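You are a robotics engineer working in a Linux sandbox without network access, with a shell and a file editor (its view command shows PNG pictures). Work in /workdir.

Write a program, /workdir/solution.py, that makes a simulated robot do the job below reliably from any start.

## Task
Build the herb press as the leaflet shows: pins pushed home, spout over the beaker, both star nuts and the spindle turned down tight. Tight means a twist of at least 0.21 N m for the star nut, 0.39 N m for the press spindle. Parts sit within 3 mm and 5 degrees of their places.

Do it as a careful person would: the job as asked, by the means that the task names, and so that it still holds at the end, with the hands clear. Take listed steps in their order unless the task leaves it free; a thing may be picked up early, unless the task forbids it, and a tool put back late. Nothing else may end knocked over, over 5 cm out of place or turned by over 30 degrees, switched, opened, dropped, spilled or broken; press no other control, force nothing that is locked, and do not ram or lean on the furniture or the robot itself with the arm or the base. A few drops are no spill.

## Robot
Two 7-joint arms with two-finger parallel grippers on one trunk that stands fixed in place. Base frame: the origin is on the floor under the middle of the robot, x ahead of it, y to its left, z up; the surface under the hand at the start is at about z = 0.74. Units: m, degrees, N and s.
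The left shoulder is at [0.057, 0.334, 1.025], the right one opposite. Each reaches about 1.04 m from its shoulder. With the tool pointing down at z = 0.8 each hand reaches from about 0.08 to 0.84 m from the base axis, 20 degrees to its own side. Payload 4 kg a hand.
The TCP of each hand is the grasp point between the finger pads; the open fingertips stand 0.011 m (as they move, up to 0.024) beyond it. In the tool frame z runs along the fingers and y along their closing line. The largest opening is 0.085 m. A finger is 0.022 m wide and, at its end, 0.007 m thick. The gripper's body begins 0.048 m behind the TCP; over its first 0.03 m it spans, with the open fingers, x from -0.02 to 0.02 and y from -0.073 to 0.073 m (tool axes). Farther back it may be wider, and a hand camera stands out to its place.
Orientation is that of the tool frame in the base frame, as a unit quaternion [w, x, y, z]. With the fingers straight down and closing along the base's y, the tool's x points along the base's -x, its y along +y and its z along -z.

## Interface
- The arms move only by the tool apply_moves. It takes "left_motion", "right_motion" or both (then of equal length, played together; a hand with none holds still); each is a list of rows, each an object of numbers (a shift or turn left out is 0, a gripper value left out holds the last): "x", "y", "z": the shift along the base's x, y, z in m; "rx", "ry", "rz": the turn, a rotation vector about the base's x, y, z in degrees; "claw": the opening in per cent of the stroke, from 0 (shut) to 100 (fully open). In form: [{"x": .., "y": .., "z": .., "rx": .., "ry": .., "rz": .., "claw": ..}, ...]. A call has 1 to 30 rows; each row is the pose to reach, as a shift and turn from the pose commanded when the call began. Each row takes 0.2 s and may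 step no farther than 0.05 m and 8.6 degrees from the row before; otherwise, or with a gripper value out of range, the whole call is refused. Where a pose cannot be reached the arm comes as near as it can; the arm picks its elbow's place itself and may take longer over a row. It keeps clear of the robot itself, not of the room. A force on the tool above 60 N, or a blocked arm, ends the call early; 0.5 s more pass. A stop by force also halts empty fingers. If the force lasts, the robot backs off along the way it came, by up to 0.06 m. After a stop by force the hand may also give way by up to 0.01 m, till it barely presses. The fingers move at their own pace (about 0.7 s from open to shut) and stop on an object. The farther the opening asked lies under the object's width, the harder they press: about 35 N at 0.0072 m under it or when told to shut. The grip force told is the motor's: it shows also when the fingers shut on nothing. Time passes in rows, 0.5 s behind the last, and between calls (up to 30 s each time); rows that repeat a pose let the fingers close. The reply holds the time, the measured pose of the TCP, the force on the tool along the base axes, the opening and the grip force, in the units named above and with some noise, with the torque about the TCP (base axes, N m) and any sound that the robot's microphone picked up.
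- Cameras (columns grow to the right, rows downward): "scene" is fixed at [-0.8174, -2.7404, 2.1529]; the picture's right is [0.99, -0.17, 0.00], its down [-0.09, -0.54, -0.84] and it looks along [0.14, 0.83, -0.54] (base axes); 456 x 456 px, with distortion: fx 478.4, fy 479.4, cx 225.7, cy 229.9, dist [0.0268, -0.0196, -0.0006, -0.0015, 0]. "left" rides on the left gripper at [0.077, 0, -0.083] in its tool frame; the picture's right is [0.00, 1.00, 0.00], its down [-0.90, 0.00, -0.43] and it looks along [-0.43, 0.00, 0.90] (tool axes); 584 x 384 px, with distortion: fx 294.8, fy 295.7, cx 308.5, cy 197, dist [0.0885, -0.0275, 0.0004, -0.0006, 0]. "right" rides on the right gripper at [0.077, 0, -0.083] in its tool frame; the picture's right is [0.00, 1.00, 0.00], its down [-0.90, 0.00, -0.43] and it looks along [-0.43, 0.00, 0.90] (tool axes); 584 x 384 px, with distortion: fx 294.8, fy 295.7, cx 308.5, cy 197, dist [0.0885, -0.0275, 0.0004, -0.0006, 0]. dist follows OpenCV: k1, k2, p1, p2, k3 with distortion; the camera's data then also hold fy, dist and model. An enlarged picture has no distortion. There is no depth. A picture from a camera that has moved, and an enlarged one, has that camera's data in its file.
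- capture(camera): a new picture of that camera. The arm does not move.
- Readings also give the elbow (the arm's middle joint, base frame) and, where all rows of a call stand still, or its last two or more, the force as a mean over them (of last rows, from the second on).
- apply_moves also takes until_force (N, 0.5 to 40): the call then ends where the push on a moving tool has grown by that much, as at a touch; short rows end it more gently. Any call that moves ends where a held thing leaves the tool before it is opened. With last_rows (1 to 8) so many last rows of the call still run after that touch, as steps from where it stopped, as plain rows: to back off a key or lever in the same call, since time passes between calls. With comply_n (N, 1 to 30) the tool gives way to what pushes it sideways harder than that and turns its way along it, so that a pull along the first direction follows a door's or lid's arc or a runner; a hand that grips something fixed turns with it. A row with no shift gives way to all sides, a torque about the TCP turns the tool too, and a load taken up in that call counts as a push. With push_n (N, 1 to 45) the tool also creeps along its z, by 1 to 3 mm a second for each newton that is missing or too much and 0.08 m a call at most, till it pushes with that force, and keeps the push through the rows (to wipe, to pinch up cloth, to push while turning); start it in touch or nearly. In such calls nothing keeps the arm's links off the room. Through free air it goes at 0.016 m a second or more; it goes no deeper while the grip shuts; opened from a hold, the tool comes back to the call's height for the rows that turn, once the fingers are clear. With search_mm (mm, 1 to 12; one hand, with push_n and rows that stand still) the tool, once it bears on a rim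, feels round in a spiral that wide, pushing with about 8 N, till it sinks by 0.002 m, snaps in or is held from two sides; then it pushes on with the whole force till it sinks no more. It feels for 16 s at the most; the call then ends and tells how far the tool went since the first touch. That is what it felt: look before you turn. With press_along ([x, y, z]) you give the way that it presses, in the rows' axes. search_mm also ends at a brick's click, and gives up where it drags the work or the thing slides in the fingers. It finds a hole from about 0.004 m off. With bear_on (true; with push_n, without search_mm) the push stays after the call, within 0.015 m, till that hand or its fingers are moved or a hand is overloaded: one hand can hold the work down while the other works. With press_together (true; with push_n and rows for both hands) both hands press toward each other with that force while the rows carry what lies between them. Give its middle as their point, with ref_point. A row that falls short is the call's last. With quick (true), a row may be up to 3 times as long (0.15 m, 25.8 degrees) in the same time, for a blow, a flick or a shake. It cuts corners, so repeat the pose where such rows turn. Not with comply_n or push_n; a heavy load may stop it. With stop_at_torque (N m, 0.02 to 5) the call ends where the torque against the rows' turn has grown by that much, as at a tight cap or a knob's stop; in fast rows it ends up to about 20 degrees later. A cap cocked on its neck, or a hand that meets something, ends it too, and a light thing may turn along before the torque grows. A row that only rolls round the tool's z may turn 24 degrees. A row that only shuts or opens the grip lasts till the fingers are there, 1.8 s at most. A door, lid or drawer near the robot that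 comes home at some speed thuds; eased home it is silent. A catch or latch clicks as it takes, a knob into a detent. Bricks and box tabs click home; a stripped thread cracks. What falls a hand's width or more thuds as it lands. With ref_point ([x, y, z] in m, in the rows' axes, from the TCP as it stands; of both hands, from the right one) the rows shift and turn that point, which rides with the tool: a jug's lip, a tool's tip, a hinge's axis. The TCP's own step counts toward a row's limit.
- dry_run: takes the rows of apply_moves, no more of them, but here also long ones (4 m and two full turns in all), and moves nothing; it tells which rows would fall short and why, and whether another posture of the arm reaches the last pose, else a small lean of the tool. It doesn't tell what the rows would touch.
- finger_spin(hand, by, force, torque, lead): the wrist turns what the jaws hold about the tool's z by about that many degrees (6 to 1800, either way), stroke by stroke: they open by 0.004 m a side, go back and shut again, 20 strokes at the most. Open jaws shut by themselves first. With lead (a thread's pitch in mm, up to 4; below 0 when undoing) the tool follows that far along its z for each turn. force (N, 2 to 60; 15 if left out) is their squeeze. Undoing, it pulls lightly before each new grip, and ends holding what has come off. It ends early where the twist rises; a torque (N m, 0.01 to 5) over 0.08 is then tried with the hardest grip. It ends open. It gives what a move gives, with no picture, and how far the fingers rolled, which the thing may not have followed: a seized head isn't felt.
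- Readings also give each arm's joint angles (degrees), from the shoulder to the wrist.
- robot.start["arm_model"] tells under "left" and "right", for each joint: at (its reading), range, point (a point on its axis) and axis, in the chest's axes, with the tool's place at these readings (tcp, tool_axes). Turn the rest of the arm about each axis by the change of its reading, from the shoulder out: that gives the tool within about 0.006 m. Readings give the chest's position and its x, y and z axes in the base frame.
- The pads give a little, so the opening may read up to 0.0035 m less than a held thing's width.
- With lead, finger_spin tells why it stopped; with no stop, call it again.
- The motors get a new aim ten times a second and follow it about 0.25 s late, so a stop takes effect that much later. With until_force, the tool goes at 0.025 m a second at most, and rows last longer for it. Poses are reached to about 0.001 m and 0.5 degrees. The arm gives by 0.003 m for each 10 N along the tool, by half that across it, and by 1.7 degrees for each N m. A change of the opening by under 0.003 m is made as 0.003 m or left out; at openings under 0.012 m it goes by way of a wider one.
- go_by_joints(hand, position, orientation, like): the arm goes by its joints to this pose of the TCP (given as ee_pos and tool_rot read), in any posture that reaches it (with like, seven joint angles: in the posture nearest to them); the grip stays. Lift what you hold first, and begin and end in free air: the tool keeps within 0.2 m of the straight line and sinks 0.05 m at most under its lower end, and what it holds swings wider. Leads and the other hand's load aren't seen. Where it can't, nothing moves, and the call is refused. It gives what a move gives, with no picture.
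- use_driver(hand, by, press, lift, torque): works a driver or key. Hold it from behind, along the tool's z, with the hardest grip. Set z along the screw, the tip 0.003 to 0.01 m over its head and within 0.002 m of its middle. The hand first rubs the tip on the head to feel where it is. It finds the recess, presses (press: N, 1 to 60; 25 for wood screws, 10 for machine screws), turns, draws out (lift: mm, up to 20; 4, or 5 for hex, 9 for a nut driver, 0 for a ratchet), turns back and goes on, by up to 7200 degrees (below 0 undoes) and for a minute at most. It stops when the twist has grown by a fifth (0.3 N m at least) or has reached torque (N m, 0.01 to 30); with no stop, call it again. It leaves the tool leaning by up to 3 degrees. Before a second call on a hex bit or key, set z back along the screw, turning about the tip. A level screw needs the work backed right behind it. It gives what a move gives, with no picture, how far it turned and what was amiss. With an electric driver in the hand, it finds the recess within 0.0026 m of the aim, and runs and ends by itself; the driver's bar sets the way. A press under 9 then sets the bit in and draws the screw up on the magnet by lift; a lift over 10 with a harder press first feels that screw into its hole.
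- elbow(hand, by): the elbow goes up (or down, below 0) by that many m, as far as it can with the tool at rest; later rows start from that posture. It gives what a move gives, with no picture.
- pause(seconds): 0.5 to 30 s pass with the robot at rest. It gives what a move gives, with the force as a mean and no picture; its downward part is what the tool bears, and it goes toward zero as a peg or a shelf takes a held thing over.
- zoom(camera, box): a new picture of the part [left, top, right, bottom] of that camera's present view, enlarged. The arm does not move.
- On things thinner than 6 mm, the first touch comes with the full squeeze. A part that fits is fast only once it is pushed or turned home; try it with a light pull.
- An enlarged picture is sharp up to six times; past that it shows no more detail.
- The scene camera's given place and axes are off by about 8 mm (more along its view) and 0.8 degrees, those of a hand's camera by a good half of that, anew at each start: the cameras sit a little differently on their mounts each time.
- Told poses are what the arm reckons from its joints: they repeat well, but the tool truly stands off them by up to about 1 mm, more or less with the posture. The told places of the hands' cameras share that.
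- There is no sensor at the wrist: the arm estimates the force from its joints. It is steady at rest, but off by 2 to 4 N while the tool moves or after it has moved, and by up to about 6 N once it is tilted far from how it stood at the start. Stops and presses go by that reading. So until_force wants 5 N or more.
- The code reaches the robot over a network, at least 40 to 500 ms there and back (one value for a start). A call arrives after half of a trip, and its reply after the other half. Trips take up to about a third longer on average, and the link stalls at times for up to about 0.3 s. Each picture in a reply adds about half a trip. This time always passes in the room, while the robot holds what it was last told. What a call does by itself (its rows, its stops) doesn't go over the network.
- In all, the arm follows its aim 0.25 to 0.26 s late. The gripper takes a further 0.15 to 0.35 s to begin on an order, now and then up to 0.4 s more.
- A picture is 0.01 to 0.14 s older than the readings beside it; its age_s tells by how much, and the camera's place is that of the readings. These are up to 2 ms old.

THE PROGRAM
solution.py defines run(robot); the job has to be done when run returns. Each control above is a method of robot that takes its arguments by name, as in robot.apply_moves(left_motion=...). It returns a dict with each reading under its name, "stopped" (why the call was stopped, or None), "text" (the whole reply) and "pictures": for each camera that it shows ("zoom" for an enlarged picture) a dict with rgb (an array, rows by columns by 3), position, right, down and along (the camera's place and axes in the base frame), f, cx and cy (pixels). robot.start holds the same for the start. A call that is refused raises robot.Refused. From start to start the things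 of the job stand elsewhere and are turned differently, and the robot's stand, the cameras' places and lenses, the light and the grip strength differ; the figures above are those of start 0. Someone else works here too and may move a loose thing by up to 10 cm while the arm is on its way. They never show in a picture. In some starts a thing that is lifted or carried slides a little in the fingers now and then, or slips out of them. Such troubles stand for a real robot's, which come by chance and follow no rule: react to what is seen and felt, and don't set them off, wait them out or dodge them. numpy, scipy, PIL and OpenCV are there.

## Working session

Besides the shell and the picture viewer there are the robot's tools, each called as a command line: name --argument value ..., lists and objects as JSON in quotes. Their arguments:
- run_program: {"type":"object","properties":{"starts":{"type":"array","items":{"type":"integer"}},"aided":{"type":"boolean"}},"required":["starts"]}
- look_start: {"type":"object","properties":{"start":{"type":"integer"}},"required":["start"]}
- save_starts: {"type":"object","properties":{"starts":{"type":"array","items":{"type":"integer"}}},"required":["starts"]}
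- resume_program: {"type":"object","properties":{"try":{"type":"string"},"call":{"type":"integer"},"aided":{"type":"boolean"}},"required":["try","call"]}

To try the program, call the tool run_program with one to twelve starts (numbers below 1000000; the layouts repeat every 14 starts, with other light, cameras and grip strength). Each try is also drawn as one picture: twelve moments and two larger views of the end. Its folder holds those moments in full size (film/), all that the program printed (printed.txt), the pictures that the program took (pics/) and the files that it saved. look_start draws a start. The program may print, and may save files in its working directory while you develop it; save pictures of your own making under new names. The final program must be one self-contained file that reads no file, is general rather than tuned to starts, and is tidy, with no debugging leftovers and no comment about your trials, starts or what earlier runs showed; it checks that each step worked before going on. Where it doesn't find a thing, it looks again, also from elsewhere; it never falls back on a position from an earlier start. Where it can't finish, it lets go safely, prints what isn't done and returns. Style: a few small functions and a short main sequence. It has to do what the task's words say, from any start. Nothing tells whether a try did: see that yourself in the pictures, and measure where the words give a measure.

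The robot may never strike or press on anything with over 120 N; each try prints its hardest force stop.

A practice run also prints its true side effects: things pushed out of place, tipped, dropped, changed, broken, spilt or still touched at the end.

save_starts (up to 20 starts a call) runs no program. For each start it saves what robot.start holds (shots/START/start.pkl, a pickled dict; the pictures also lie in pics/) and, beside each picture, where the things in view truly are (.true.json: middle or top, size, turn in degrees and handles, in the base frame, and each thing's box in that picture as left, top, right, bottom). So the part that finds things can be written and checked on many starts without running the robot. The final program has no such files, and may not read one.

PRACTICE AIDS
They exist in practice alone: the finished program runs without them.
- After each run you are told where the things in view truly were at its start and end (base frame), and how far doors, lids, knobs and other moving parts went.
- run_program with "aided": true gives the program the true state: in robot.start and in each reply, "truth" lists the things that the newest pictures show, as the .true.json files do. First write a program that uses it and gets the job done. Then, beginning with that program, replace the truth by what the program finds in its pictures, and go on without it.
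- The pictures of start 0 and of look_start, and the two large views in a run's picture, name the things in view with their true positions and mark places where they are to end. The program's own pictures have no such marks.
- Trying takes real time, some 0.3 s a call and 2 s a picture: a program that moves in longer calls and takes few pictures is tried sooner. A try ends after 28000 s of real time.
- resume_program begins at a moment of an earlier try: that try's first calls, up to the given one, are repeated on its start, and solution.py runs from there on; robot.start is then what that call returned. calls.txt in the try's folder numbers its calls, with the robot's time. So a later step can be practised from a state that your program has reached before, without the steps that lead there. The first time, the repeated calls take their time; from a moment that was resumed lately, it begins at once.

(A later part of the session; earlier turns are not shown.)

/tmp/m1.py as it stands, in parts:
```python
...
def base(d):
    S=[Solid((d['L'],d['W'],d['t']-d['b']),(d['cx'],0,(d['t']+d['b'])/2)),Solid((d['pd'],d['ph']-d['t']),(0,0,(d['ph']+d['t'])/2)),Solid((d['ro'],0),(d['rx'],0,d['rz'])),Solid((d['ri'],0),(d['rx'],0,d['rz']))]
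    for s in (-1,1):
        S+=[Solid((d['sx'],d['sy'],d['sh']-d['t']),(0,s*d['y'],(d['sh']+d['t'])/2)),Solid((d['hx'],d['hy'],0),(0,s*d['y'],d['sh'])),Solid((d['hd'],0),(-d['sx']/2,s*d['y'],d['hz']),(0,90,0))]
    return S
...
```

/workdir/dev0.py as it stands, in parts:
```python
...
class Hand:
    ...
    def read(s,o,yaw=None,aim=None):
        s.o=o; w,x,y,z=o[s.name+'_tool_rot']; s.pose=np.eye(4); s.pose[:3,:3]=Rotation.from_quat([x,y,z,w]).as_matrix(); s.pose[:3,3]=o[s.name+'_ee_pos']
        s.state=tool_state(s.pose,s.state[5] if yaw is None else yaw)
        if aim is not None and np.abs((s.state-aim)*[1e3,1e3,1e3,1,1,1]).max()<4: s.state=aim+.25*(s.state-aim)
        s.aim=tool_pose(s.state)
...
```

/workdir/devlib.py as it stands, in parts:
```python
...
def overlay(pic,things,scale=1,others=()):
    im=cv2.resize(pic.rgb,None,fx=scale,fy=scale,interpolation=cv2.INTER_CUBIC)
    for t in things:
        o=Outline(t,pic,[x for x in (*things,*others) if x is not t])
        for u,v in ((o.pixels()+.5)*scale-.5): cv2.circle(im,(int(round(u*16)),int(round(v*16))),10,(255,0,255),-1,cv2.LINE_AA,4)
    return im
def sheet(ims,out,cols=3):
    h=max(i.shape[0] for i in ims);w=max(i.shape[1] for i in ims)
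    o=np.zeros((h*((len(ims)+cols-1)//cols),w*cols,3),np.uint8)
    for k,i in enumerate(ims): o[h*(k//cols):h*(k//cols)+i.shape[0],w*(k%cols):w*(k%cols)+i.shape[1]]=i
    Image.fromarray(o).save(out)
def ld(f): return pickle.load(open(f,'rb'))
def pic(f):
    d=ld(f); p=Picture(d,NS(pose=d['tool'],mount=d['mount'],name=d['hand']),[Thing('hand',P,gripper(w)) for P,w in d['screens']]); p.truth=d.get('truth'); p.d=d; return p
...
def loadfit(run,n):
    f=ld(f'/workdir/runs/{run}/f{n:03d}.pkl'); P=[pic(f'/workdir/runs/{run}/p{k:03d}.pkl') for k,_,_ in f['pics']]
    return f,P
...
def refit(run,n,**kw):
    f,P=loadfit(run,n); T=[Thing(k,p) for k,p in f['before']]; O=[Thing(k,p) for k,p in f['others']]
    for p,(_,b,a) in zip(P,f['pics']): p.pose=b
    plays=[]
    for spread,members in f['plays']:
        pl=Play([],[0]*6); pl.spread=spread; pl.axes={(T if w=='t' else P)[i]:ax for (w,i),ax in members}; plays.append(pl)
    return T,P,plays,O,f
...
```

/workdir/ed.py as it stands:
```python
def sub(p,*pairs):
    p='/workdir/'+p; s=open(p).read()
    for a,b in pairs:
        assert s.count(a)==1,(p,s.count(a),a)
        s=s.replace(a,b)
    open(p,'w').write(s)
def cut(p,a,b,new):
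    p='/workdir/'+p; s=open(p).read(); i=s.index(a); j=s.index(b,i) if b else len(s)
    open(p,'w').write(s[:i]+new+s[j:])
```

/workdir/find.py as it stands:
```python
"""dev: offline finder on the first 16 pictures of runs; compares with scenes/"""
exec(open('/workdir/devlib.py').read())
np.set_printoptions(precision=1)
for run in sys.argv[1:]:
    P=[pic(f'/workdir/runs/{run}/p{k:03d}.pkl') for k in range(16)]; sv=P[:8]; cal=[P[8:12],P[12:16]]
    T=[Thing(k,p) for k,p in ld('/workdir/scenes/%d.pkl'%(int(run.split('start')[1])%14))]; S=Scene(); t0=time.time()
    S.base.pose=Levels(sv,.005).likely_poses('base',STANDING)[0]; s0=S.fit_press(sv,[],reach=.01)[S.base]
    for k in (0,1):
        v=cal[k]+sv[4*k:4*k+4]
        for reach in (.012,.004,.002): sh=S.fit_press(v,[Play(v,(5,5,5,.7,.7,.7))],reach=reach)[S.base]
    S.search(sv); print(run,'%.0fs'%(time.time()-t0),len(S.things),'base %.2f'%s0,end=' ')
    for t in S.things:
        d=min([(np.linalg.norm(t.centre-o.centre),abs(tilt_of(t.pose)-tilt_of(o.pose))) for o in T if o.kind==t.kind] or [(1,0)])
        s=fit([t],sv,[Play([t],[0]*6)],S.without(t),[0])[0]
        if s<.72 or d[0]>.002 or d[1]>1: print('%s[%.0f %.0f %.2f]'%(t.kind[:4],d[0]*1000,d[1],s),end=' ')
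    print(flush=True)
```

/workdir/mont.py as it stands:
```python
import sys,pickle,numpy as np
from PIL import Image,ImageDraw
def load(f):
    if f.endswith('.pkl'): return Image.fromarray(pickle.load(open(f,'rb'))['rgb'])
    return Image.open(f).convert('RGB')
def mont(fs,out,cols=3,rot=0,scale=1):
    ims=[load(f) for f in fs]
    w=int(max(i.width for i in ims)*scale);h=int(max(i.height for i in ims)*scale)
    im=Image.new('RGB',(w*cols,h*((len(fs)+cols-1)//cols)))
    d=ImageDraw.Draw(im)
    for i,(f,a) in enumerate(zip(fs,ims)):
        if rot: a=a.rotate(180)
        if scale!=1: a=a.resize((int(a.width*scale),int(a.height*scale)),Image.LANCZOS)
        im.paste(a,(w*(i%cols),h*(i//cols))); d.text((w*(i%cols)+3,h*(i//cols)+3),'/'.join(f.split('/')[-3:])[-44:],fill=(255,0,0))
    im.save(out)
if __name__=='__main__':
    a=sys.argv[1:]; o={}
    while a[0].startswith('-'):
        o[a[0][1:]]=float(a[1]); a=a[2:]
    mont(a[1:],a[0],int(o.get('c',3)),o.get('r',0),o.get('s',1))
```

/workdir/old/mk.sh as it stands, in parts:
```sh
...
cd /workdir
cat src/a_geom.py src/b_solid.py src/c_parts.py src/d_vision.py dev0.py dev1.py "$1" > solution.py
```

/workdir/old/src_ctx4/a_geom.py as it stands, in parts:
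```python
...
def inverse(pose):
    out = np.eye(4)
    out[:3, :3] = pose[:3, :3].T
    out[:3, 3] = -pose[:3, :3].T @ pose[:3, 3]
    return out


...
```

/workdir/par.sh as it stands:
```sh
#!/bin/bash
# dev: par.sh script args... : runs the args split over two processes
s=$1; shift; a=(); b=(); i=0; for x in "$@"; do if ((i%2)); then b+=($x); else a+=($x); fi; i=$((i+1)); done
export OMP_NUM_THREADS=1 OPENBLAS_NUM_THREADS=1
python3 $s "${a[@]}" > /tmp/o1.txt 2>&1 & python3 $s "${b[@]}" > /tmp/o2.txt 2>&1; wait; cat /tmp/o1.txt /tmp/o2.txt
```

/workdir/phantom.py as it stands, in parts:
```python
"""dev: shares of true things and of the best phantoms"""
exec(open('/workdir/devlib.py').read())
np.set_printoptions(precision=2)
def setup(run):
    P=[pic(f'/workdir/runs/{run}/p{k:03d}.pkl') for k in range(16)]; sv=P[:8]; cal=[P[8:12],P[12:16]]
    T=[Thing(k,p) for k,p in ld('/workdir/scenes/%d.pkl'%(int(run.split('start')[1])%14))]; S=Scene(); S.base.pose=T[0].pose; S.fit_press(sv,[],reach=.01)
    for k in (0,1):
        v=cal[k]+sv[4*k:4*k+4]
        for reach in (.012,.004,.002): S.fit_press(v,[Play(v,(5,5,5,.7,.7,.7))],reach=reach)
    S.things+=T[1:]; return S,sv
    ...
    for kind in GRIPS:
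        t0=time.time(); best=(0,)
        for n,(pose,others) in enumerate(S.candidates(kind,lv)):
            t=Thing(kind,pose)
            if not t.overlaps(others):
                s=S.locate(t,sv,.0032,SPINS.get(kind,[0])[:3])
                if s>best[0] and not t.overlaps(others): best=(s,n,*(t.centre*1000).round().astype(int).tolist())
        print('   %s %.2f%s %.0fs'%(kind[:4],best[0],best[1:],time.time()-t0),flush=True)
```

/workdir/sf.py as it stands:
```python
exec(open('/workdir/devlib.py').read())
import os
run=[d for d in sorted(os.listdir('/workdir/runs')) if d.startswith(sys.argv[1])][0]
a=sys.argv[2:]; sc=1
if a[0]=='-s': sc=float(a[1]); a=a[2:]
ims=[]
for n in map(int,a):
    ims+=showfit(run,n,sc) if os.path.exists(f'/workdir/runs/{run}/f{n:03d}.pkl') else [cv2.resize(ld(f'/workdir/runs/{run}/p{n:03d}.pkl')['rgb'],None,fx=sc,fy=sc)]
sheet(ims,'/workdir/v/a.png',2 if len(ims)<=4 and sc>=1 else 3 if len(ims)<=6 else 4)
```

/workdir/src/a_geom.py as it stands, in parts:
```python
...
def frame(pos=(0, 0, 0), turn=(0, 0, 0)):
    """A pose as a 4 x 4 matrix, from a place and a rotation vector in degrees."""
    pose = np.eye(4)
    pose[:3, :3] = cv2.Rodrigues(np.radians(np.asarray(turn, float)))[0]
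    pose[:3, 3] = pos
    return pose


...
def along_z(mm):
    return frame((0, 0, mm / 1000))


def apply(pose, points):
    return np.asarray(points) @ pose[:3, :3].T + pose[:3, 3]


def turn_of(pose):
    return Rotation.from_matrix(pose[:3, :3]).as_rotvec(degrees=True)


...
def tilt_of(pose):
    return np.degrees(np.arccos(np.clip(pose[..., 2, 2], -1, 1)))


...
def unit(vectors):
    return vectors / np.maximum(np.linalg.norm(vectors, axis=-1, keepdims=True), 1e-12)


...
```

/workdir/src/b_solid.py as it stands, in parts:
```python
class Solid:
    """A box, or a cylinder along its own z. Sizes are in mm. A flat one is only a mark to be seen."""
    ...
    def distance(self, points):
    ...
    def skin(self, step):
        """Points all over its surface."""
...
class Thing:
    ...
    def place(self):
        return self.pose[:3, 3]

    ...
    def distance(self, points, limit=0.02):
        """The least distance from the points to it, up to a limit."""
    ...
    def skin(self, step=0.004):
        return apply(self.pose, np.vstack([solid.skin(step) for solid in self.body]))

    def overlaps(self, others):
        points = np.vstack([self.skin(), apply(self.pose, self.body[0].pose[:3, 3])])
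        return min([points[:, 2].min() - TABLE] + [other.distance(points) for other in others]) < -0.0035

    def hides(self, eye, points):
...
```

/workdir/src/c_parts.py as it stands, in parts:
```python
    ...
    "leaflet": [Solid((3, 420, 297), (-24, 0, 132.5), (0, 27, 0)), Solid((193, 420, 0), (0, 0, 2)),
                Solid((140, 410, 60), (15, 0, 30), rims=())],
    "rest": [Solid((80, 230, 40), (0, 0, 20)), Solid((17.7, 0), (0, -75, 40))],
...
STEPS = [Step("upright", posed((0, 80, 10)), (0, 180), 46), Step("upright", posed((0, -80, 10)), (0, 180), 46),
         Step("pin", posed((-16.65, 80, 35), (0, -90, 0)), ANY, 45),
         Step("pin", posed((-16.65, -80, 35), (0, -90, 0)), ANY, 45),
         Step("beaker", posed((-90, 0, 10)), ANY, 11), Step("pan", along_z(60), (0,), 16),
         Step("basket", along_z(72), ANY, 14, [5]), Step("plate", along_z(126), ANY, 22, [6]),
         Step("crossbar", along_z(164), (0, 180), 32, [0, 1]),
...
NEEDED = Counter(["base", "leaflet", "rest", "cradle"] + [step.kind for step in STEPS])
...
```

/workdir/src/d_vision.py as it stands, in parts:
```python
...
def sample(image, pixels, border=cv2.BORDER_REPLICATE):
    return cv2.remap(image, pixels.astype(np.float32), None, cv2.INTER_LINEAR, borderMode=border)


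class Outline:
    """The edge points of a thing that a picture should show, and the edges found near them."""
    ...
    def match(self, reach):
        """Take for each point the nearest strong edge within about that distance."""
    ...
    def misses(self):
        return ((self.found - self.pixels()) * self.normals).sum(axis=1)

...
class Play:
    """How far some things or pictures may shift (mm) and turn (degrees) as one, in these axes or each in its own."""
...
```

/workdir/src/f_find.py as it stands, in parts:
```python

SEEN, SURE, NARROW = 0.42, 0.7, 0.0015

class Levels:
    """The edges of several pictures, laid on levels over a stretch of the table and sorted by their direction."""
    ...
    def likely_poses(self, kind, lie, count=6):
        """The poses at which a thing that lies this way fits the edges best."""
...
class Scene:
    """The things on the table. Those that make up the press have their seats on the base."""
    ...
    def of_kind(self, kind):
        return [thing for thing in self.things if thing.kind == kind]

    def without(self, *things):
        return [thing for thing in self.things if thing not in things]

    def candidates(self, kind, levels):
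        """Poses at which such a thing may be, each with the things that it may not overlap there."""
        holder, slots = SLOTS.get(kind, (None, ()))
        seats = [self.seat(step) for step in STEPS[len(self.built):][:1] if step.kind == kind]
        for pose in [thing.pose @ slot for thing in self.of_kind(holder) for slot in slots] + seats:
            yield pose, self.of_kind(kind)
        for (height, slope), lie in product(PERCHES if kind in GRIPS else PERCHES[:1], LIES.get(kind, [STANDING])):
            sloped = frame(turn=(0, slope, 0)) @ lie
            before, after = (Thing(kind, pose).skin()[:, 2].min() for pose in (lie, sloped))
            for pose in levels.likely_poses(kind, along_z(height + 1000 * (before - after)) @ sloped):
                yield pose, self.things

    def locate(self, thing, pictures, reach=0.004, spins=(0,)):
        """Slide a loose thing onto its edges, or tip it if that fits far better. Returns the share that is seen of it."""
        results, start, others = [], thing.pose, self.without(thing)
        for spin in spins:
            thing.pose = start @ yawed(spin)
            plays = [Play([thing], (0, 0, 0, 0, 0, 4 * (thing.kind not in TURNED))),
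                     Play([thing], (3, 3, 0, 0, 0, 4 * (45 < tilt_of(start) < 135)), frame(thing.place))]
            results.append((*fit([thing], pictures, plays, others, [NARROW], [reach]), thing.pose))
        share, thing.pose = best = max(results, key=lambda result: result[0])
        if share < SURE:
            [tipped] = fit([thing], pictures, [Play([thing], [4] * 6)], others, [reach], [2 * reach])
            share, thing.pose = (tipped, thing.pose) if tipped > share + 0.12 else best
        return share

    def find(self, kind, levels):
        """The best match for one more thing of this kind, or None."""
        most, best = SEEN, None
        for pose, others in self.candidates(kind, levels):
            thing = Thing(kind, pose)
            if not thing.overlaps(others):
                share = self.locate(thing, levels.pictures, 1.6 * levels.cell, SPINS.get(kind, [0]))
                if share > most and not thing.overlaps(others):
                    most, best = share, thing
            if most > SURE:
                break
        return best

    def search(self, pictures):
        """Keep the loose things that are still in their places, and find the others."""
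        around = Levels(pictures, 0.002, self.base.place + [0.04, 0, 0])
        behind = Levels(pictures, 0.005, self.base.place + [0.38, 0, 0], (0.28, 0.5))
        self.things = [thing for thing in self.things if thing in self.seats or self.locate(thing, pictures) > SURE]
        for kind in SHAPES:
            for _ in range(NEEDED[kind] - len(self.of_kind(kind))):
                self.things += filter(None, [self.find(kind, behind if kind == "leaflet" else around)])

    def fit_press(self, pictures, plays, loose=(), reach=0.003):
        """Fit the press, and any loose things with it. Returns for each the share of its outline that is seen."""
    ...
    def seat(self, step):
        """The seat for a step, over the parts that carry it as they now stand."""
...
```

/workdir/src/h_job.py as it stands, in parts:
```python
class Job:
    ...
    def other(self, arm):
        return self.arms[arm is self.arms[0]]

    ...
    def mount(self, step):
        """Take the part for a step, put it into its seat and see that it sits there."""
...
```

```bash
cd /workdir && cat ed.py && python3 - <<'E'
from ed import *
sub('src/b_solid.py',('''    def overlaps(self, others):
        points = np.vstack([self.skin(), apply(self.pose, self.body[0].pose[:3, 3])])
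        return min([points[:, 2].min() - TABLE] + [other.distance(points) for other in others]) < -0.0035
''','''    def gap(self, others):
        """How far it is from the nearest of the others; below zero, how deep it is in one."""
        points = np.vstack([self.skin(), apply(self.pose, self.body[0].pose[:3, 3])])
        return min([0.02] + [other.distance(points) for other in others])
'''))
cut('src/f_find.py','    def candidates(self','    def locate(self','''    def candidates(self, kind, levels):
        """Lists of poses at which such a thing may be, the usual ones first."""
        holder, slots = SLOTS.get(kind, (None, ()))
        seats = [self.seat(step) for step in STEPS[len(self.built):][:1] if step.kind == kind]
        yield [thing.pose @ slot for thing in self.of_kind(holder) for slot in slots] + seats
        for (height, slope), lie in product(PERCHES if kind in GRIPS else PERCHES[:1], LIES.get(kind, [STANDING])):
            sloped = frame(turn=(0, slope, 0)) @ lie
            before, after = (Thing(kind, pose).skin()[:, 2].min() for pose in (lie, sloped))
            yield levels.likely_poses(kind, along_z(height + 1000 * (before - after)) @ sloped)

    def possible(self, thing, in_holder):
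        """Whether a thing can rest so: not in another, and flat on the table or else on something."""
        height = thing.skin()[:, 2].min() - TABLE
        flat = any(np.abs(thing.pose[2] - lie[2])[:3].max() < 0.1 for lie in LIES.get(thing.kind, [STANDING]))
        return (height > -0.017 and thing.gap(self.of_kind(thing.kind) if in_holder else self.things) > -0.0035
                and (in_holder or flat and height < 0.003 or thing.gap(self.without(*self.of_kind("leaflet"))) < 0.006))

''')
cut('src/f_find.py','    def find(self','    def search(self','''    def find(self, kind, levels):
        """The best match for one more thing of this kind, or None."""
        most, best = SEEN, None
        for number, poses in enumerate(self.candidates(kind, levels)):
            for thing in (Thing(kind, pose) for pose in poses):
                if most < CERTAIN and self.possible(thing, not number):
                    share = self.locate(thing, levels.pictures, 1.6 * levels.cell, SPINS.get(kind, [0]))
                    if share > most and self.possible(thing, not number):
                        most, best = share, thing
            if most > LIKELY:
                break
        return best

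''')
sub('src/f_find.py',('SEEN, SURE, NARROW = 0.42, 0.7, 0.0015','SEEN, LIKELY, SURE, CERTAIN, NARROW = 0.42, 0.6, 0.7, 0.8, 0.0015'))
sub('phantom.py',('''        t0=time.time(); best=(0,)
        for n,(pose,others) in enumerate(S.candidates(kind,lv)):
            t=Thing(kind,pose)
            if not t.overlaps(others):
                s=S.locate(t,sv,.0032,SPINS.get(kind,[0])[:3])
                if s>best[0] and not t.overlaps(others): best=(s,n,*(t.centre*1000).round().astype(int).tolist())
        print('   %s %.2f%s %.0fs'%(kind[:4],best[0],best[1:],time.time()-t0),flush=True)''','''        t0=time.time(); out=[]
        for n,poses in enumerate(S.candidates(kind,lv)):
          best=(0,)
          for pose in poses:
            t=Thing(kind,pose)
            if S.possible(t,not n):
                s=S.locate(t,sv,.0032,SPINS.get(kind,[0])[:3])
                if s>best[0] and S.possible(t,not n): best=(s,n,*((t.centre-S.base.place)*1000).round().astype(int).tolist())
          if best[0]>.48: out.append('%.2f%s'%(best[0],str(best[1:]).replace(' ','')))
        if out: print('   %s %.0fs'%(kind[:4],time.time()-t0),*out,flush=True)'''))
sub('find.py',("    print(flush=True)","    print('MISSING',[o.kind for o in T if not any(t.kind==o.kind and np.linalg.norm(t.centre-o.centre)<.004 for t in S.things)],flush=True)"))
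E
grep -n overlaps src/*.py; time ./par.sh phantom.py 029_start55 029_start45 028_start30 028_start35
```

```text
def sub(p,*pairs):
    p='/workdir/'+p; s=open(p).read()
    for a,b in pairs:
        assert s.count(a)==1,(p,s.count(a),a)
        s=s.replace(a,b)
    open(p,'w').write(s)
def cut(p,a,b,new):
    p='/workdir/'+p; s=open(p).read(); i=s.index(a); j=s.index(b,i) if b else len(s)
    open(p,'w').write(s[:i]+new+s[j:])
029_start55 true leaf 0.77 rest 0.90 crad 0.95 pan 0.78 bask 0.84 cros 0.89 upri 0.78 upri 0.86 spin 0.68 plat 0.91 pin 0.87 pin 0.87 beak 0.79 nut 0.87 nut 0.89
   upri 62s 0.58(2,173,-67,10) 0.64(3,170,-225,90) 0.51(5,-132,3,20) 0.50(8,6,290,50) 0.53(11,-6,290,21) 0.51(14,-132,3,25) 0.50(17,-5,304,37)
   pin 5s 0.68(1,166,-259,9) 0.55(4,-261,-50,12) 0.58(5,-262,-45,12) 0.53(6,-260,-52,19)
   beak 16s 0.80(1,-215,-337,27) 0.80(3,-214,-337,27) 0.62(4,-141,-349,31) 0.79(7,-214,-337,27) 0.80(9,-215,-337,27) 0.54(11,-214,-331,33) 0.52(12,-215,-334,29) 0.55(13,-215,-346,33)
   pan 13s 0.77(1,35,-267,17) 0.79(2,13,-253,17)
   bask 12s 0.61(10,-228,-31,43) 0.55(14,118,-222,48)
   plat 6s 0.91(1,-216,-30,16)
028_start30 true leaf 0.79 rest 0.91 crad 0.93 pan 0.79 bask 0.78 cros 0.92 upri 0.81 upri 0.81 spin 0.69 plat 0.87 pin 0.86 pin 0.84 beak 0.73 nut 0.91 nut 0.86
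   upri 53s 0.52(1,202,-111,6) 0.62(2,206,-59,10) 0.66(3,202,-138,90) 0.54(5,-130,-7,20) 0.50(6,-129,-62,100) 0.53(8,30,274,50) 0.55(11,-131,17,21) 0.55(14,-130,-6,25) 0.59(17,-131,-20,37) 0.53(20,-131,-15,43)
   pin 6s 0.67(1,206,-169,9) 0.48(4,-89,112,12) 0.55(5,-232,174,12)
   beak 19s 0.74(1,121,-109,27) 0.53(2,-151,37,21) 0.74(3,121,-109,27) 0.52(4,-151,42,31) 0.74(7,121,-109,27) 0.74(9,121,-109,27) 0.49(10,-237,36,24) 0.56(11,120,-109,30) 0.52(14,-233,34,28)
   pan 11s 0.79(1,-66,-212,17) 0.78(2,-66,-212,17)
   plat 4s 0.86(1,-188,38,16)
029_start45 true leaf 0.77 rest 0.88 crad 0.93 pan 0.75 bask 0.83 cros 0.91 upri 0.82 upri 0.84 spin 0.69 plat 0.86 pin 0.84 pin 0.84 beak 0.78 nut 0.89 nut 0.88
   upri 52s 0.59(2,182,-92,10) 0.58(3,179,-145,92) 0.55(5,-260,198,20) 0.52(11,-260,172,21) 0.66(12,-248,113,90) 0.65(15,-248,115,90) 0.51(20,-257,188,43)
   pin 5s 0.69(1,189,-170,9)
   beak 14s 0.77(1,-177,-87,27) 0.77(3,-177,-87,27) 0.49(4,-236,208,31) 0.78(7,-177,-87,27) 0.77(9,-177,-87,27) 0.60(11,-177,-94,33) 0.60(13,-177,-94,33) 0.58(14,146,56,28)
   pan 12s 0.75(1,70,-208,17) 0.75(2,70,-208,18)
   plat 7s 0.86(1,-101,-190,16)
   spin 18s 0.50(10,154,34,45) 0.48(12,146,4,44) 0.49(14,146,6,44)
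028_start35 true leaf 0.81 rest 0.92 crad 0.94 pan 0.81 bask 0.87 cros 0.95 upri 0.85 upri 0.84 spin 0.70 plat 0.89 pin 0.82 pin 0.88 beak 0.78 nut 0.89 nut 0.88
   upri 53s 0.66(2,-206,128,10) 0.60(3,205,-68,90) 0.57(5,-205,129,20) 0.61(6,91,422,100) 0.51(8,34,269,50) 0.51(9,46,226,130) 0.59(11,-205,127,21) 0.58(14,-130,0,25) 0.57(17,-131,0,37) 0.55(20,-131,5,43)
   pin 6s 0.71(1,216,-104,9) 0.49(4,-180,205,12)
   beak 13s 0.78(1,-211,-186,27) 0.54(2,-238,168,21) 0.78(3,-211,-186,28) 0.78(7,-211,-186,27) 0.78(9,-211,-186,27) 0.54(10,-237,158,24) 0.62(11,-210,-193,33) 0.61(13,-212,-180,33)
   pan 11s 0.81(1,44,-255,17) 0.82(2,44,-255,17)
   bask 14s 0.53(6,142,238,78) 0.50(10,-219,-127,43) 0.50(14,141,178,48)
   plat 5s 0.89(1,-233,-53,16)
   spin 23s 0.48(4,113,258,55)
real	5m1.837s
user	9m31.991s
sys	0m2.097s
```

```bash
cd /workdir && cat > collect.py <<'E'
"""dev: collect outlines of true things and phantoms for tuning the share"""
exec(open('/workdir/phantom.py').read().split("if __name__")[0])
for run in sys.argv[1:]:
    S,sv=setup(run); out=[]
    for t in S.things[1:]: S.locate(t,sv); out.append((True,t.kind,t.pose,-1))
    lv=Levels(sv,.002,S.base.place+[.04,0,0])
    for kind in ('upright','pin','beaker','basket','spindle','nut','crossbar'):
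        for n,poses in enumerate(S.candidates(kind,lv)):
          if n>9: break
          for pose in poses:
            t=Thing(kind,pose)
            if S.possible(t,not n) and all(np.linalg.norm(t.centre-o.centre)>.015 for o in S.of_kind(kind)):
                s=S.locate(t,sv,.0032,SPINS.get(kind,[0])[:3])
                if s>.4 and S.possible(t,not n): out.append((False,kind,t.pose,n))
    pickle.dump((out,[p.pose for p in sv],S.base.pose),open(f'/tmp/ph_{run}.pkl','wb')); print(run,len(out))
E
time ./par.sh collect.py 029_start55 029_start45 028_start30 028_start35 028_start37 028_start40
```

```text
029_start55 50
028_start30 59
028_start37 59
029_start45 35
028_start35 66
028_start40 35
real	4m10.049s
user	8m4.385s
sys	0m1.400s
```

```bash
cd /workdir && cat > tune.py <<'E'
exec(open('/workdir/devlib.py').read())
import os
def feats(o):
    o.match(0); L=o.picture.lab; f,n,a=o.found,o.normals,o.along
    S=lambda dn,da: sample(L,(f+dn*n+da*a)[:,None])[:,0]
    g=lambda da: S(.5,da)-S(-.5,da)
    gn=np.linalg.norm(g(-1.5)+g(0)+g(1.5),axis=1)/3; gt=np.linalg.norm(S(0,1.5)-S(0,-1.5),axis=1)/3
    c=dot(unit(g(-3)),unit(g(3)))
    # energy around
    e=np.mean([np.linalg.norm(S(d+.5,0)-S(d-.5,0),axis=1) for d in (-6,-4,4,6)],axis=0)
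    e1=np.min([np.mean([np.linalg.norm(S(s*d+.5,0)-S(s*d-.5,0),axis=1) for d in (3,4.5,6)],axis=0) for s in (1,-1)],axis=0)
    return np.c_[o.weight,o.misses(),gn,gt,c,e,e1]
if not os.path.exists('/tmp/feats.pkl'):
    R=[]
    for f in glob.glob('/tmp/ph_*.pkl'):
        run=f[8:-4]; out,poses,base=ld(f); sv=[pic(f'/workdir/runs/{run}/p{k:03d}.pkl') for k in range(8)]
        for p,q in zip(sv,poses): p.pose=q
        T=[Thing('base',base)]+[Thing(k,p) for tr,k,p,n in out if tr]
        for i,(tr,k,p,n) in enumerate(out):
            t=T[i+1] if tr else Thing(k,p); O=[Outline(t,q,[x for x in T if x is not t]) for q in sv]
            R.append((tr,k,n,run,((t.centre-base[:3,3])*1000).round(),np.vstack([feats(o) for o in O if len(o.points)])))
    pickle.dump(R,open('/tmp/feats.pkl','wb'))
R=ld('/tmp/feats.pkl')
def rep(name,fn):
    print(name,end=': ')
    for k in ('upright','pin','beaker','basket','spindle','nut','crossbar'):
        tr=[fn(*F.T).mean() for t,kk,n,run,c,F in R if kk==k and t]; ph=sorted([fn(*F.T).mean() for t,kk,n,run,c,F in R if kk==k and not t]+[0]*5)
        print('%s %.2f/%.2f,%.2f'%(k[:4],min(tr),ph[-1],ph[-5]),end=' | ')
    print()
H=lambda w,m,s=2.1: w*np.exp(-(m/s)**2)
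rep('old   ',lambda w,m,gn,gt,c,e,e1:H(w,m))
for s in (1.4,1,.7): rep('miss%.1f'%s,lambda w,m,gn,gt,c,e,e1:H(w,m,s))
for s in (.4,.25,.15): rep('skew%.2f'%s,lambda w,m,gn,gt,c,e,e1:H(w,m)/(1+(gt/(gn+1e-3)/s)**2))
rep('skew+miss',lambda w,m,gn,gt,c,e,e1:H(w,m,1.2)/(1+(gt/(gn+1e-3)/.3)**2))
rep('cons  ',lambda w,m,gn,gt,c,e,e1:H(w,m)*np.clip(c,0,1))
rep('e1    ',lambda w,m,gn,gt,c,e,e1:H(w,m)*np.clip(1-e1/(gn+1e-3),0,1))
E
time python3 tune.py
```

```text
old   : upri 0.76/0.67,0.61 | pin 0.75/0.70,0.67 | beak 0.73/0.62,0.53 | bask 0.78/0.54,0.45 | spin 0.68/0.49,0.46 | nut 0.82/0.00,0.00 | cros 0.87/0.00,0.00 | 
miss1.4: upri 0.67/0.59,0.52 | pin 0.60/0.63,0.58 | beak 0.64/0.58,0.46 | bask 0.68/0.43,0.37 | spin 0.54/0.39,0.37 | nut 0.72/0.00,0.00 | cros 0.76/0.00,0.00 | 
miss1.0: upri 0.57/0.51,0.43 | pin 0.47/0.55,0.49 | beak 0.55/0.54,0.39 | bask 0.59/0.35,0.32 | spin 0.42/0.31,0.30 | nut 0.61/0.00,0.00 | cros 0.64/0.00,0.00 | 
miss0.7: upri 0.45/0.43,0.33 | pin 0.35/0.46,0.38 | beak 0.47/0.48,0.31 | bask 0.47/0.29,0.23 | spin 0.31/0.24,0.22 | nut 0.49/0.00,0.00 | cros 0.50/0.00,0.00 | 
skew0.40: upri 0.48/0.49,0.45 | pin 0.48/0.45,0.41 | beak 0.63/0.55,0.42 | bask 0.71/0.42,0.34 | spin 0.43/0.34,0.33 | nut 0.65/0.00,0.00 | cros 0.76/0.00,0.00 | 
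skew0.25: upri 0.38/0.45,0.40 | pin 0.38/0.38,0.36 | beak 0.56/0.54,0.39 | bask 0.65/0.36,0.32 | spin 0.34/0.31,0.28 | nut 0.54/0.00,0.00 | cros 0.69/0.00,0.00 | 
skew0.15: upri 0.27/0.38,0.34 | pin 0.28/0.34,0.27 | beak 0.46/0.52,0.35 | bask 0.56/0.28,0.27 | spin 0.24/0.27,0.21 | nut 0.40/0.00,0.00 | cros 0.59/0.00,0.00 | 
skew+miss: upri 0.36/0.39,0.34 | pin 0.32/0.38,0.31 | beak 0.51/0.51,0.35 | bask 0.56/0.30,0.27 | spin 0.29/0.24,0.22 | nut 0.48/0.00,0.00 | cros 0.59/0.00,0.00 | 
cons  : upri 0.57/0.59,0.54 | pin 0.59/0.56,0.53 | beak 0.68/0.59,0.48 | bask 0.75/0.49,0.40 | spin 0.54/0.42,0.40 | nut 0.74/0.00,0.00 | cros 0.84/0.00,0.00 | 
e1    : upri 0.56/0.47,0.44 | pin 0.53/0.52,0.48 | beak 0.61/0.53,0.46 | bask 0.62/0.42,0.35 | spin 0.45/0.32,0.31 | nut 0.58/0.00,0.00 | cros 0.74/0.00,0.00 | 
real	0m11.479s
user	0m11.647s
sys	0m0.068s
```

```bash
cd /workdir && cat > /tmp/x.py <<'E'
exec(open('/workdir/devlib.py').read())
for l in range(14):
    T=[Thing(k,p) for k,p in ld(f'scenes/{l}.pkl')]; L=[t for t in T if t.kind=='leaflet'][0]; F=Thing('leaflet',L.pose,[Solid((193,420,2),(0,0,1))])
    g=sorted((round(F.distance(t.skin(),.2)*1000),t.kind) for t in T if t is not L)[:2]
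    print(l,g,'minx',min((round((t.skin()[:,0].min()-T[0].place[0])*1000),t.kind) for t in T))
R=ld('/tmp/feats.pkl')
for t,k,n,run,c,F in R:
    s=(F[:,0]*np.exp(-(F[:,1]/2.1)**2)).mean()
    if not t and s>.54 and c[0]<160: print(k,n,run,c,round(s,2))
E
python3 /tmp/x.py
```

```text
0 [(31, 'nut'), (82, 'base')] minx (-261, 'crossbar')
1 [(49, 'rest'), (76, 'basket')] minx (-222, 'cradle')
2 [(60, 'beaker'), (98, 'basket')] minx (-260, 'crossbar')
3 [(27, 'spindle'), (39, 'pan')] minx (-262, 'crossbar')
4 [(60, 'nut'), (105, 'pan')] minx (-256, 'beaker')
5 [(84, 'pan'), (121, 'rest')] minx (-241, 'plate')
6 [(27, 'rest'), (38, 'base')] minx (-250, 'crossbar')
7 [(77, 'rest'), (111, 'upright')] minx (-267, 'plate')
8 [(28, 'spindle'), (138, 'base')] minx (-251, 'crossbar')
9 [(46, 'pan'), (48, 'beaker')] minx (-240, 'crossbar')
10 [(35, 'pan'), (141, 'base')] minx (-221, 'crossbar')
11 [(50, 'spindle'), (55, 'pan')] minx (-215, 'cradle')
12 [(21, 'spindle'), (62, 'pan')] minx (-197, 'beaker')
13 [(50, 'crossbar'), (79, 'pan')] minx (-249, 'plate')
upright 2 028_start35 [-206.  128.   10.] 0.66
upright 5 028_start35 [-168.  155.   20.] 0.55
upright 5 028_start35 [-205.  129.   20.] 0.58
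upright 6 028_start35 [ 91. 422. 100.] 0.61
upright 5 028_start40 [-144.  262.   20.] 0.6
upright 2 028_start30 [-130.    3.   10.] 0.55
pin 5 028_start30 [-232.  174.   12.] 0.55
upright 2 029_start55 [-130.    5.   10.] 0.55
upright 3 029_start55 [ 157. -223.   90.] 0.55
pin 1 029_start55 [-262.  -45.    9.] 0.55
pin 4 029_start55 [-261.  -50.   12.] 0.55
pin 5 029_start55 [-262.  -45.   12.] 0.58
beaker 4 029_start55 [-141. -349.   31.] 0.62
upright 8 028_start37 [ 17. 262.  50.] 0.58
pin 2 028_start37 [-149. -223.   19.] 0.57
beaker 3 028_start37 [-91.   1.  37.] 0.55
beaker 8 028_start37 [-148.   38.   26.] 0.62
```

```bash
cd /workdir && python3 - <<'E'
from ed import *
sub('src/c_parts.py',("Solid((140, 410, 60), (15, 0, 30), rims=())],","Solid((140, 410, 60), (15, 0, 30), rims=()), Solid((199, 420, 14), (0, 0, 7), rims=(), clear=True)],"))
sub('src/f_find.py',("if most > LIKELY:","if most > (LIKELY if number < 2 else SURE):"))
E
cat > drop.py <<'E'
"""dev: search on later survey pictures of a run: drop.py RUN:first:built"""
exec(open('/workdir/phantom.py').read().split("if __name__")[0])
for arg in sys.argv[1:]:
    run,first,built=arg.split(':'); S,sv=setup(run); P=[pic(f'/workdir/runs/{run}/p{k:03d}.pkl') for k in range(int(first),int(first)+8)]
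    for st in STEPS[:int(built)]:
        t=Thing(st.kind,S.seat(st)); S.things.append(t); S.built.append(t); S.seats[t]=inverse(S.base.pose)@t.pose
    S.fit_press(P,[],reach=.01); old=list(S.things); t0=time.time(); S.search(P)
    print(arg,'%.0fs'%(time.time()-t0),[(t.kind,(t.centre*1000).round(),round(tilt_of(t.pose)),round(S.locate(t,P),2)) for t in S.things if t not in old],NEEDED-Counter(t.kind for t in S.things))
    sheet([overlay(p,S.things) for p in P],'v/a.png',3)
E
python3 drop.py 029_start55:41:1 029_start55:49:1; time ./par.sh find.py 029_start42 029_start45 029_start52 029_start55 028_start30 028_start32 028_start34 028_start35 028_start36 028_start37 028_start38 028_start39 028_start40 028_start41 024_start1 024_start5
```

```text
029_start55:41:1 19s [('crossbar', array([803., 307., 748.]), 0, np.float64(0.89)), ('upright', array([707., 421., 786.]), 90, np.float64(0.86)), ('spindle', array([545., 471., 751.]), 85, np.float64(0.69))] Counter()
029_start55:49:1 38s [('crossbar', array([802., 307., 748.]), 0, np.float64(0.89)), ('upright', array([707., 421., 786.]), 90, np.float64(0.89)), ('spindle', array([ 844., -111.,  785.]), 0, np.float64(0.48))] Counter()
029_start42 33s 16 base 0.55 spin[1 0 0.72] MISSING []
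029_start52 58s 16 base 0.67 leaf[3 0 0.83] pan[2 0 0.69] bask[3 0 0.80] spin[1 0 0.68] MISSING []
028_start30 62s 16 base 0.57 spin[0 0 0.69] MISSING []
028_start34 71s 16 base 0.53 spin[281 0 0.43] MISSING ['spindle']
028_start36 31s 16 base 0.61 MISSING []
028_start38 45s 16 base 0.64 leaf[2 0 0.82] MISSING []
028_start40 71s 15 base 0.48 pan[0 0 0.72] MISSING ['spindle']
024_start1 42s 16 base 0.60 MISSING []
029_start45 44s 16 base 0.79 leaf[3 0 0.85] spin[1 0 0.69] MISSING []
029_start55 61s 16 base 0.75 spin[2 0 0.68] MISSING []
028_start32 84s 15 base 0.63 MISSING ['spindle']
028_start35 53s 16 base 0.62 spin[201 85 0.49] MISSING ['spindle']
028_start37 63s 16 base 0.55 leaf[549 0 0.82] spin[526 0 0.51] MISSING ['leaflet', 'spindle']
028_start39 64s 16 base 0.70 spin[180 0 0.46] MISSING ['spindle']
028_start41 45s 16 base 0.58 spin[0 0 0.69] MISSING []
024_start5 44s 16 base 0.58 pan[0 0 0.70] upri[0 0 0.70] MISSING []
real	7m52.227s
user	14m50.191s
sys	0m3.588s
```

```bash
cd /workdir && python3 - <<'E'
from ed import *
sub('src/f_find.py',("if most < CERTAIN and","if most < SURE and"),('SEEN, LIKELY, SURE, CERTAIN, NARROW = 0.42, 0.6, 0.7, 0.8, 0.0015','SEEN, LIKELY, SURE, NARROW = 0.42, 0.6, 0.7, 0.0015'),("[:3].max() < 0.1 for lie","[:3].max() < 0.25 for lie"))
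E
time ./par.sh find.py 029_start45 028_start34 028_start35 028_start37 028_start39 028_start40 028_start32 029_start52; python3 drop.py 029_start55:49:1
```

```text
029_start45 28s 16 base 0.79 leaf[3 0 0.85] spin[1 0 0.69] MISSING []
028_start35 29s 16 base 0.62 spin[0 0 0.70] MISSING []
028_start39 28s 16 base 0.70 MISSING []
028_start32 29s 16 base 0.63 spin[2 0 0.72] MISSING []
028_start34 28s 16 base 0.53 MISSING []
028_start37 29s 16 base 0.55 spin[0 0 0.68] MISSING []
028_start40 29s 16 base 0.48 pan[0 0 0.72] spin[0 0 0.68] MISSING []
029_start52 56s 16 base 0.67 leaf[3 0 0.83] pan[2 0 0.69] bask[3 0 0.80] spin[1 0 0.68] MISSING []
029_start55:49:1 23s [('crossbar', array([802., 307., 748.]), 0, np.float64(0.89)), ('upright', array([707., 421., 786.]), 90, np.float64(0.89)), ('spindle', array([545., 471., 751.]), 85, np.float64(0.68))] Counter()
real	2m29.068s
user	4m28.564s
sys	0m1.242s
```

```bash
cd /workdir && python3 - <<'E'
from ed import *
sub('src/f_find.py',('''    def find(self, kind''','''    def track(self, part, tool, pictures):
        """Follow a part that may have slid down or swung between the fingers of a tool. Returns whether it has."""
        start, others, results = part.pose, self.without(part), []
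        down = tool[:3, :3] @ unit(tool[2, :3] * [-1, 0, -1]) / 1000
        for swing in (0, 12, -12, 24, -24):
            for drop in range(0, 42, 6):
                part.pose = frame(drop * down) @ tool @ frame(turn=(0, swing, 0)) @ inverse(tool) @ start
                [share] = fit([part], pictures, [Play([part], (3, 0.7, 3, 0.5, 5, 0.5), tool)], others, [0.004])
                slid = np.abs(apply(part.pose @ inverse(start), tool[:3, 3]) - tool[:3, 3]).max() > 0.004
                slid = slid or np.linalg.norm(turn_of(part.pose @ inverse(start))) > 5
                results.append((share - 0.08, part.pose) if slid else (share, start))
            share, part.pose = max(results + [(SEEN, start)], key=lambda result: result[0])
            if share > LIKELY:
                break
        return part.pose is not start

    def find(self, kind'''))
E
cat > trk.py <<'E'
"""dev: test of Scene.track on saved in-hand pictures"""
exec(open('/workdir/devlib.py').read())
import os
np.set_printoptions(precision=0)
for run in sys.argv[1:]:
  seen=set()
  for f in sorted(glob.glob(f'/workdir/runs/{run}/f[0-9]*.pkl')):
    n=int(f[-7:-4]); d=ld(f)
    if len(d['pics'])!=2 or not any(len(m)==2 and m[0][0][0]=='p' for s,m in d['plays']): continue
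    T,P,plays,O,d=refit(run,n); part=T[-1]
    if len(T) in seen: continue
    seen.add(len(T))
    for t,(k,p) in zip(T[:-1],d['after']): t.pose=p
    S=Scene(); S.things=T+O; tool=P[0].tool; start=part.pose; true=P[0].tool@P[0].arm.mount@inverse(d['pics'][0][2])@d['after'][-1][1]; print(run[4:],n,'%-8s'%part.kind,end=' '); t0=time.time()
    down=tool[:3,:3]@unit(tool[2,:3]*[-1,0,-1])/1000
    for pics_ in (P,P[:1]):
      for drop,sw in ((0,0),(8,0),(21,0),(10,-15)):
        part.pose=tool@frame(turn=(0,-sw,0))@inverse(tool)@frame(-drop*down)@start; m=S.track(part,tool,pics_)
        print('%s%.0f/%.0f'%('+' if m else '-',np.linalg.norm(part.centre-apply(true,part.middle))*1000,np.linalg.norm(turn_of(part.pose@inverse(true)))),end=' ')
      print('|',end=' ')
    print('%.0fs'%(time.time()-t0),flush=True)
E
time ./par.sh trk.py 029_start55 029_start42 029_start52 024_start1
```

```text
start55 30 upright  -0/2 +2/1 +1/1 +9/2 | -0/2 -8/2 +12/2 +8/2 | 3s
start55 39 upright  +29/12 +28/13 -24/3 +30/12 | +28/13 -11/3 +22/25 +28/12 | 7s
start52 37 upright  -0/2 +1/2 +1/2 +1/2 | -0/2 -8/2 +6/1 +1/2 | 3s
start52 48 upright  -1/1 +5/1 +5/1 +5/1 | -1/1 +1/1 +1/1 +2/1 | 3s
start52 57 pin      -0/1 +1/0 +1/0 +1/1 | -0/1 -8/1 +3/1 +3/0 | 2s
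start52 66 pin      -0/1 +2/1 +2/1 +2/4 | -0/1 +1/1 +2/1 +3/2 | 2s
start52 75 beaker   -1/0 +0/0 +0/0 +0/0 | -1/0 +1/0 +1/0 +3/1 | 9s
start52 84 pan      -1/2 +1/0 +1/0 +1/0 | -1/2 +0/0 +0/0 +1/1 | 8s
start52 93 basket   -0/0 +0/0 +0/0 +0/0 | -0/0 +0/0 +0/0 +0/0 | 4s
start52 104 plate    -1/1 +0/0 +0/0 +0/0 | -1/1 +0/0 +0/0 +0/1 | 3s
start52 113 crossbar -1/0 +1/0 +1/0 +1/0 | -1/0 +1/1 +1/1 +1/1 | 3s
start42 23 upright  +6/3 -11/1 -23/1 +8/2 | -4/1 +2/1 +10/1 +7/2 | 3s
start42 32 upright  -1/1 +2/1 +2/1 +15/1 | -1/1 +5/1 +5/1 +16/2 | 3s
start42 45 pin      -0/1 +1/0 +1/0 +1/1 | -0/1 +1/0 +1/0 +2/2 | 1s
start42 54 pin      -2/1 +1/0 +1/0 +0/3 | -2/1 +1/1 +1/1 +2/3 | 2s
start42 63 beaker   -1/0 +0/0 +0/0 +0/0 | -1/0 +1/0 +1/0 +1/0 | 3s
start42 72 pan      -1/1 +0/0 +0/0 +0/0 | -1/1 +0/0 +0/0 +0/0 | 8s
start42 81 basket   -1/2 +0/0 +0/0 +0/0 | -1/2 +0/0 +0/0 +0/0 | 4s
start42 90 plate    -1/1 +1/0 +1/0 +1/0 | -1/1 +1/1 +1/1 +1/1 | 3s
start42 99 crossbar -1/0 +0/0 +0/0 +0/0 | -1/0 +0/0 +0/0 +0/1 | 3s
start1 19 upright  -3/2 +3/2 +3/2 +4/2 | -3/2 -8/2 -20/2 +10/1 | 3s
start1 28 upright  -0/1 +3/1 +2/1 +2/1 | -0/1 +2/1 +2/1 +8/3 | 3s
start1 37 pin      -0/0 +1/0 +1/0 +1/0 | -0/0 +1/0 +1/0 +3/6 | 2s
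start1 46 pin      -1/0 +2/0 +2/0 +2/1 | -1/0 +0/1 +0/1 +1/3 | 2s
start1 113 beaker   -1/1 +2/0 +2/0 +2/0 | -1/1 +2/0 +2/0 +2/1 | 5s
start1 122 pan      -1/1 +1/0 +1/0 +1/0 | -1/1 +0/0 +0/0 +0/0 | 9s
start1 131 basket   -1/0 +0/0 +0/0 +0/0 | -1/0 +0/0 +0/0 +0/0 | 4s
start1 140 plate    -1/1 +1/0 +1/0 +1/2 | -1/1 +0/0 +0/0 +4/11 | 2s
start1 149 crossbar -1/0 +0/0 +0/0 +0/0 | -1/0 +0/0 +0/1 +0/1 | 3s
start1 158 nut      -2/4 +0/1 +0/1 +0/0 | -2/4 +1/1 +1/0 +1/1 | 6s
start1 171 nut      -1/2 +0/0 +0/0 +0/0 | -1/2 +0/0 +0/0 +0/0 | 2s
start1 184 spindle  -1/2 +1/1 +1/1 +1/1 | -1/2 +1/1 +1/1 +1/1 | 9s
real	1m21.758s
user	2m7.053s
sys	0m0.201s
```

```bash
cd /workdir && python3 sf.py 029_start55 39 && cp v/a.png v/b.png && python3 sf.py 029_start42 23 && python3 mont.py -c 1 v/c.png v/b.png v/a.png
```

```text
(no output)
```

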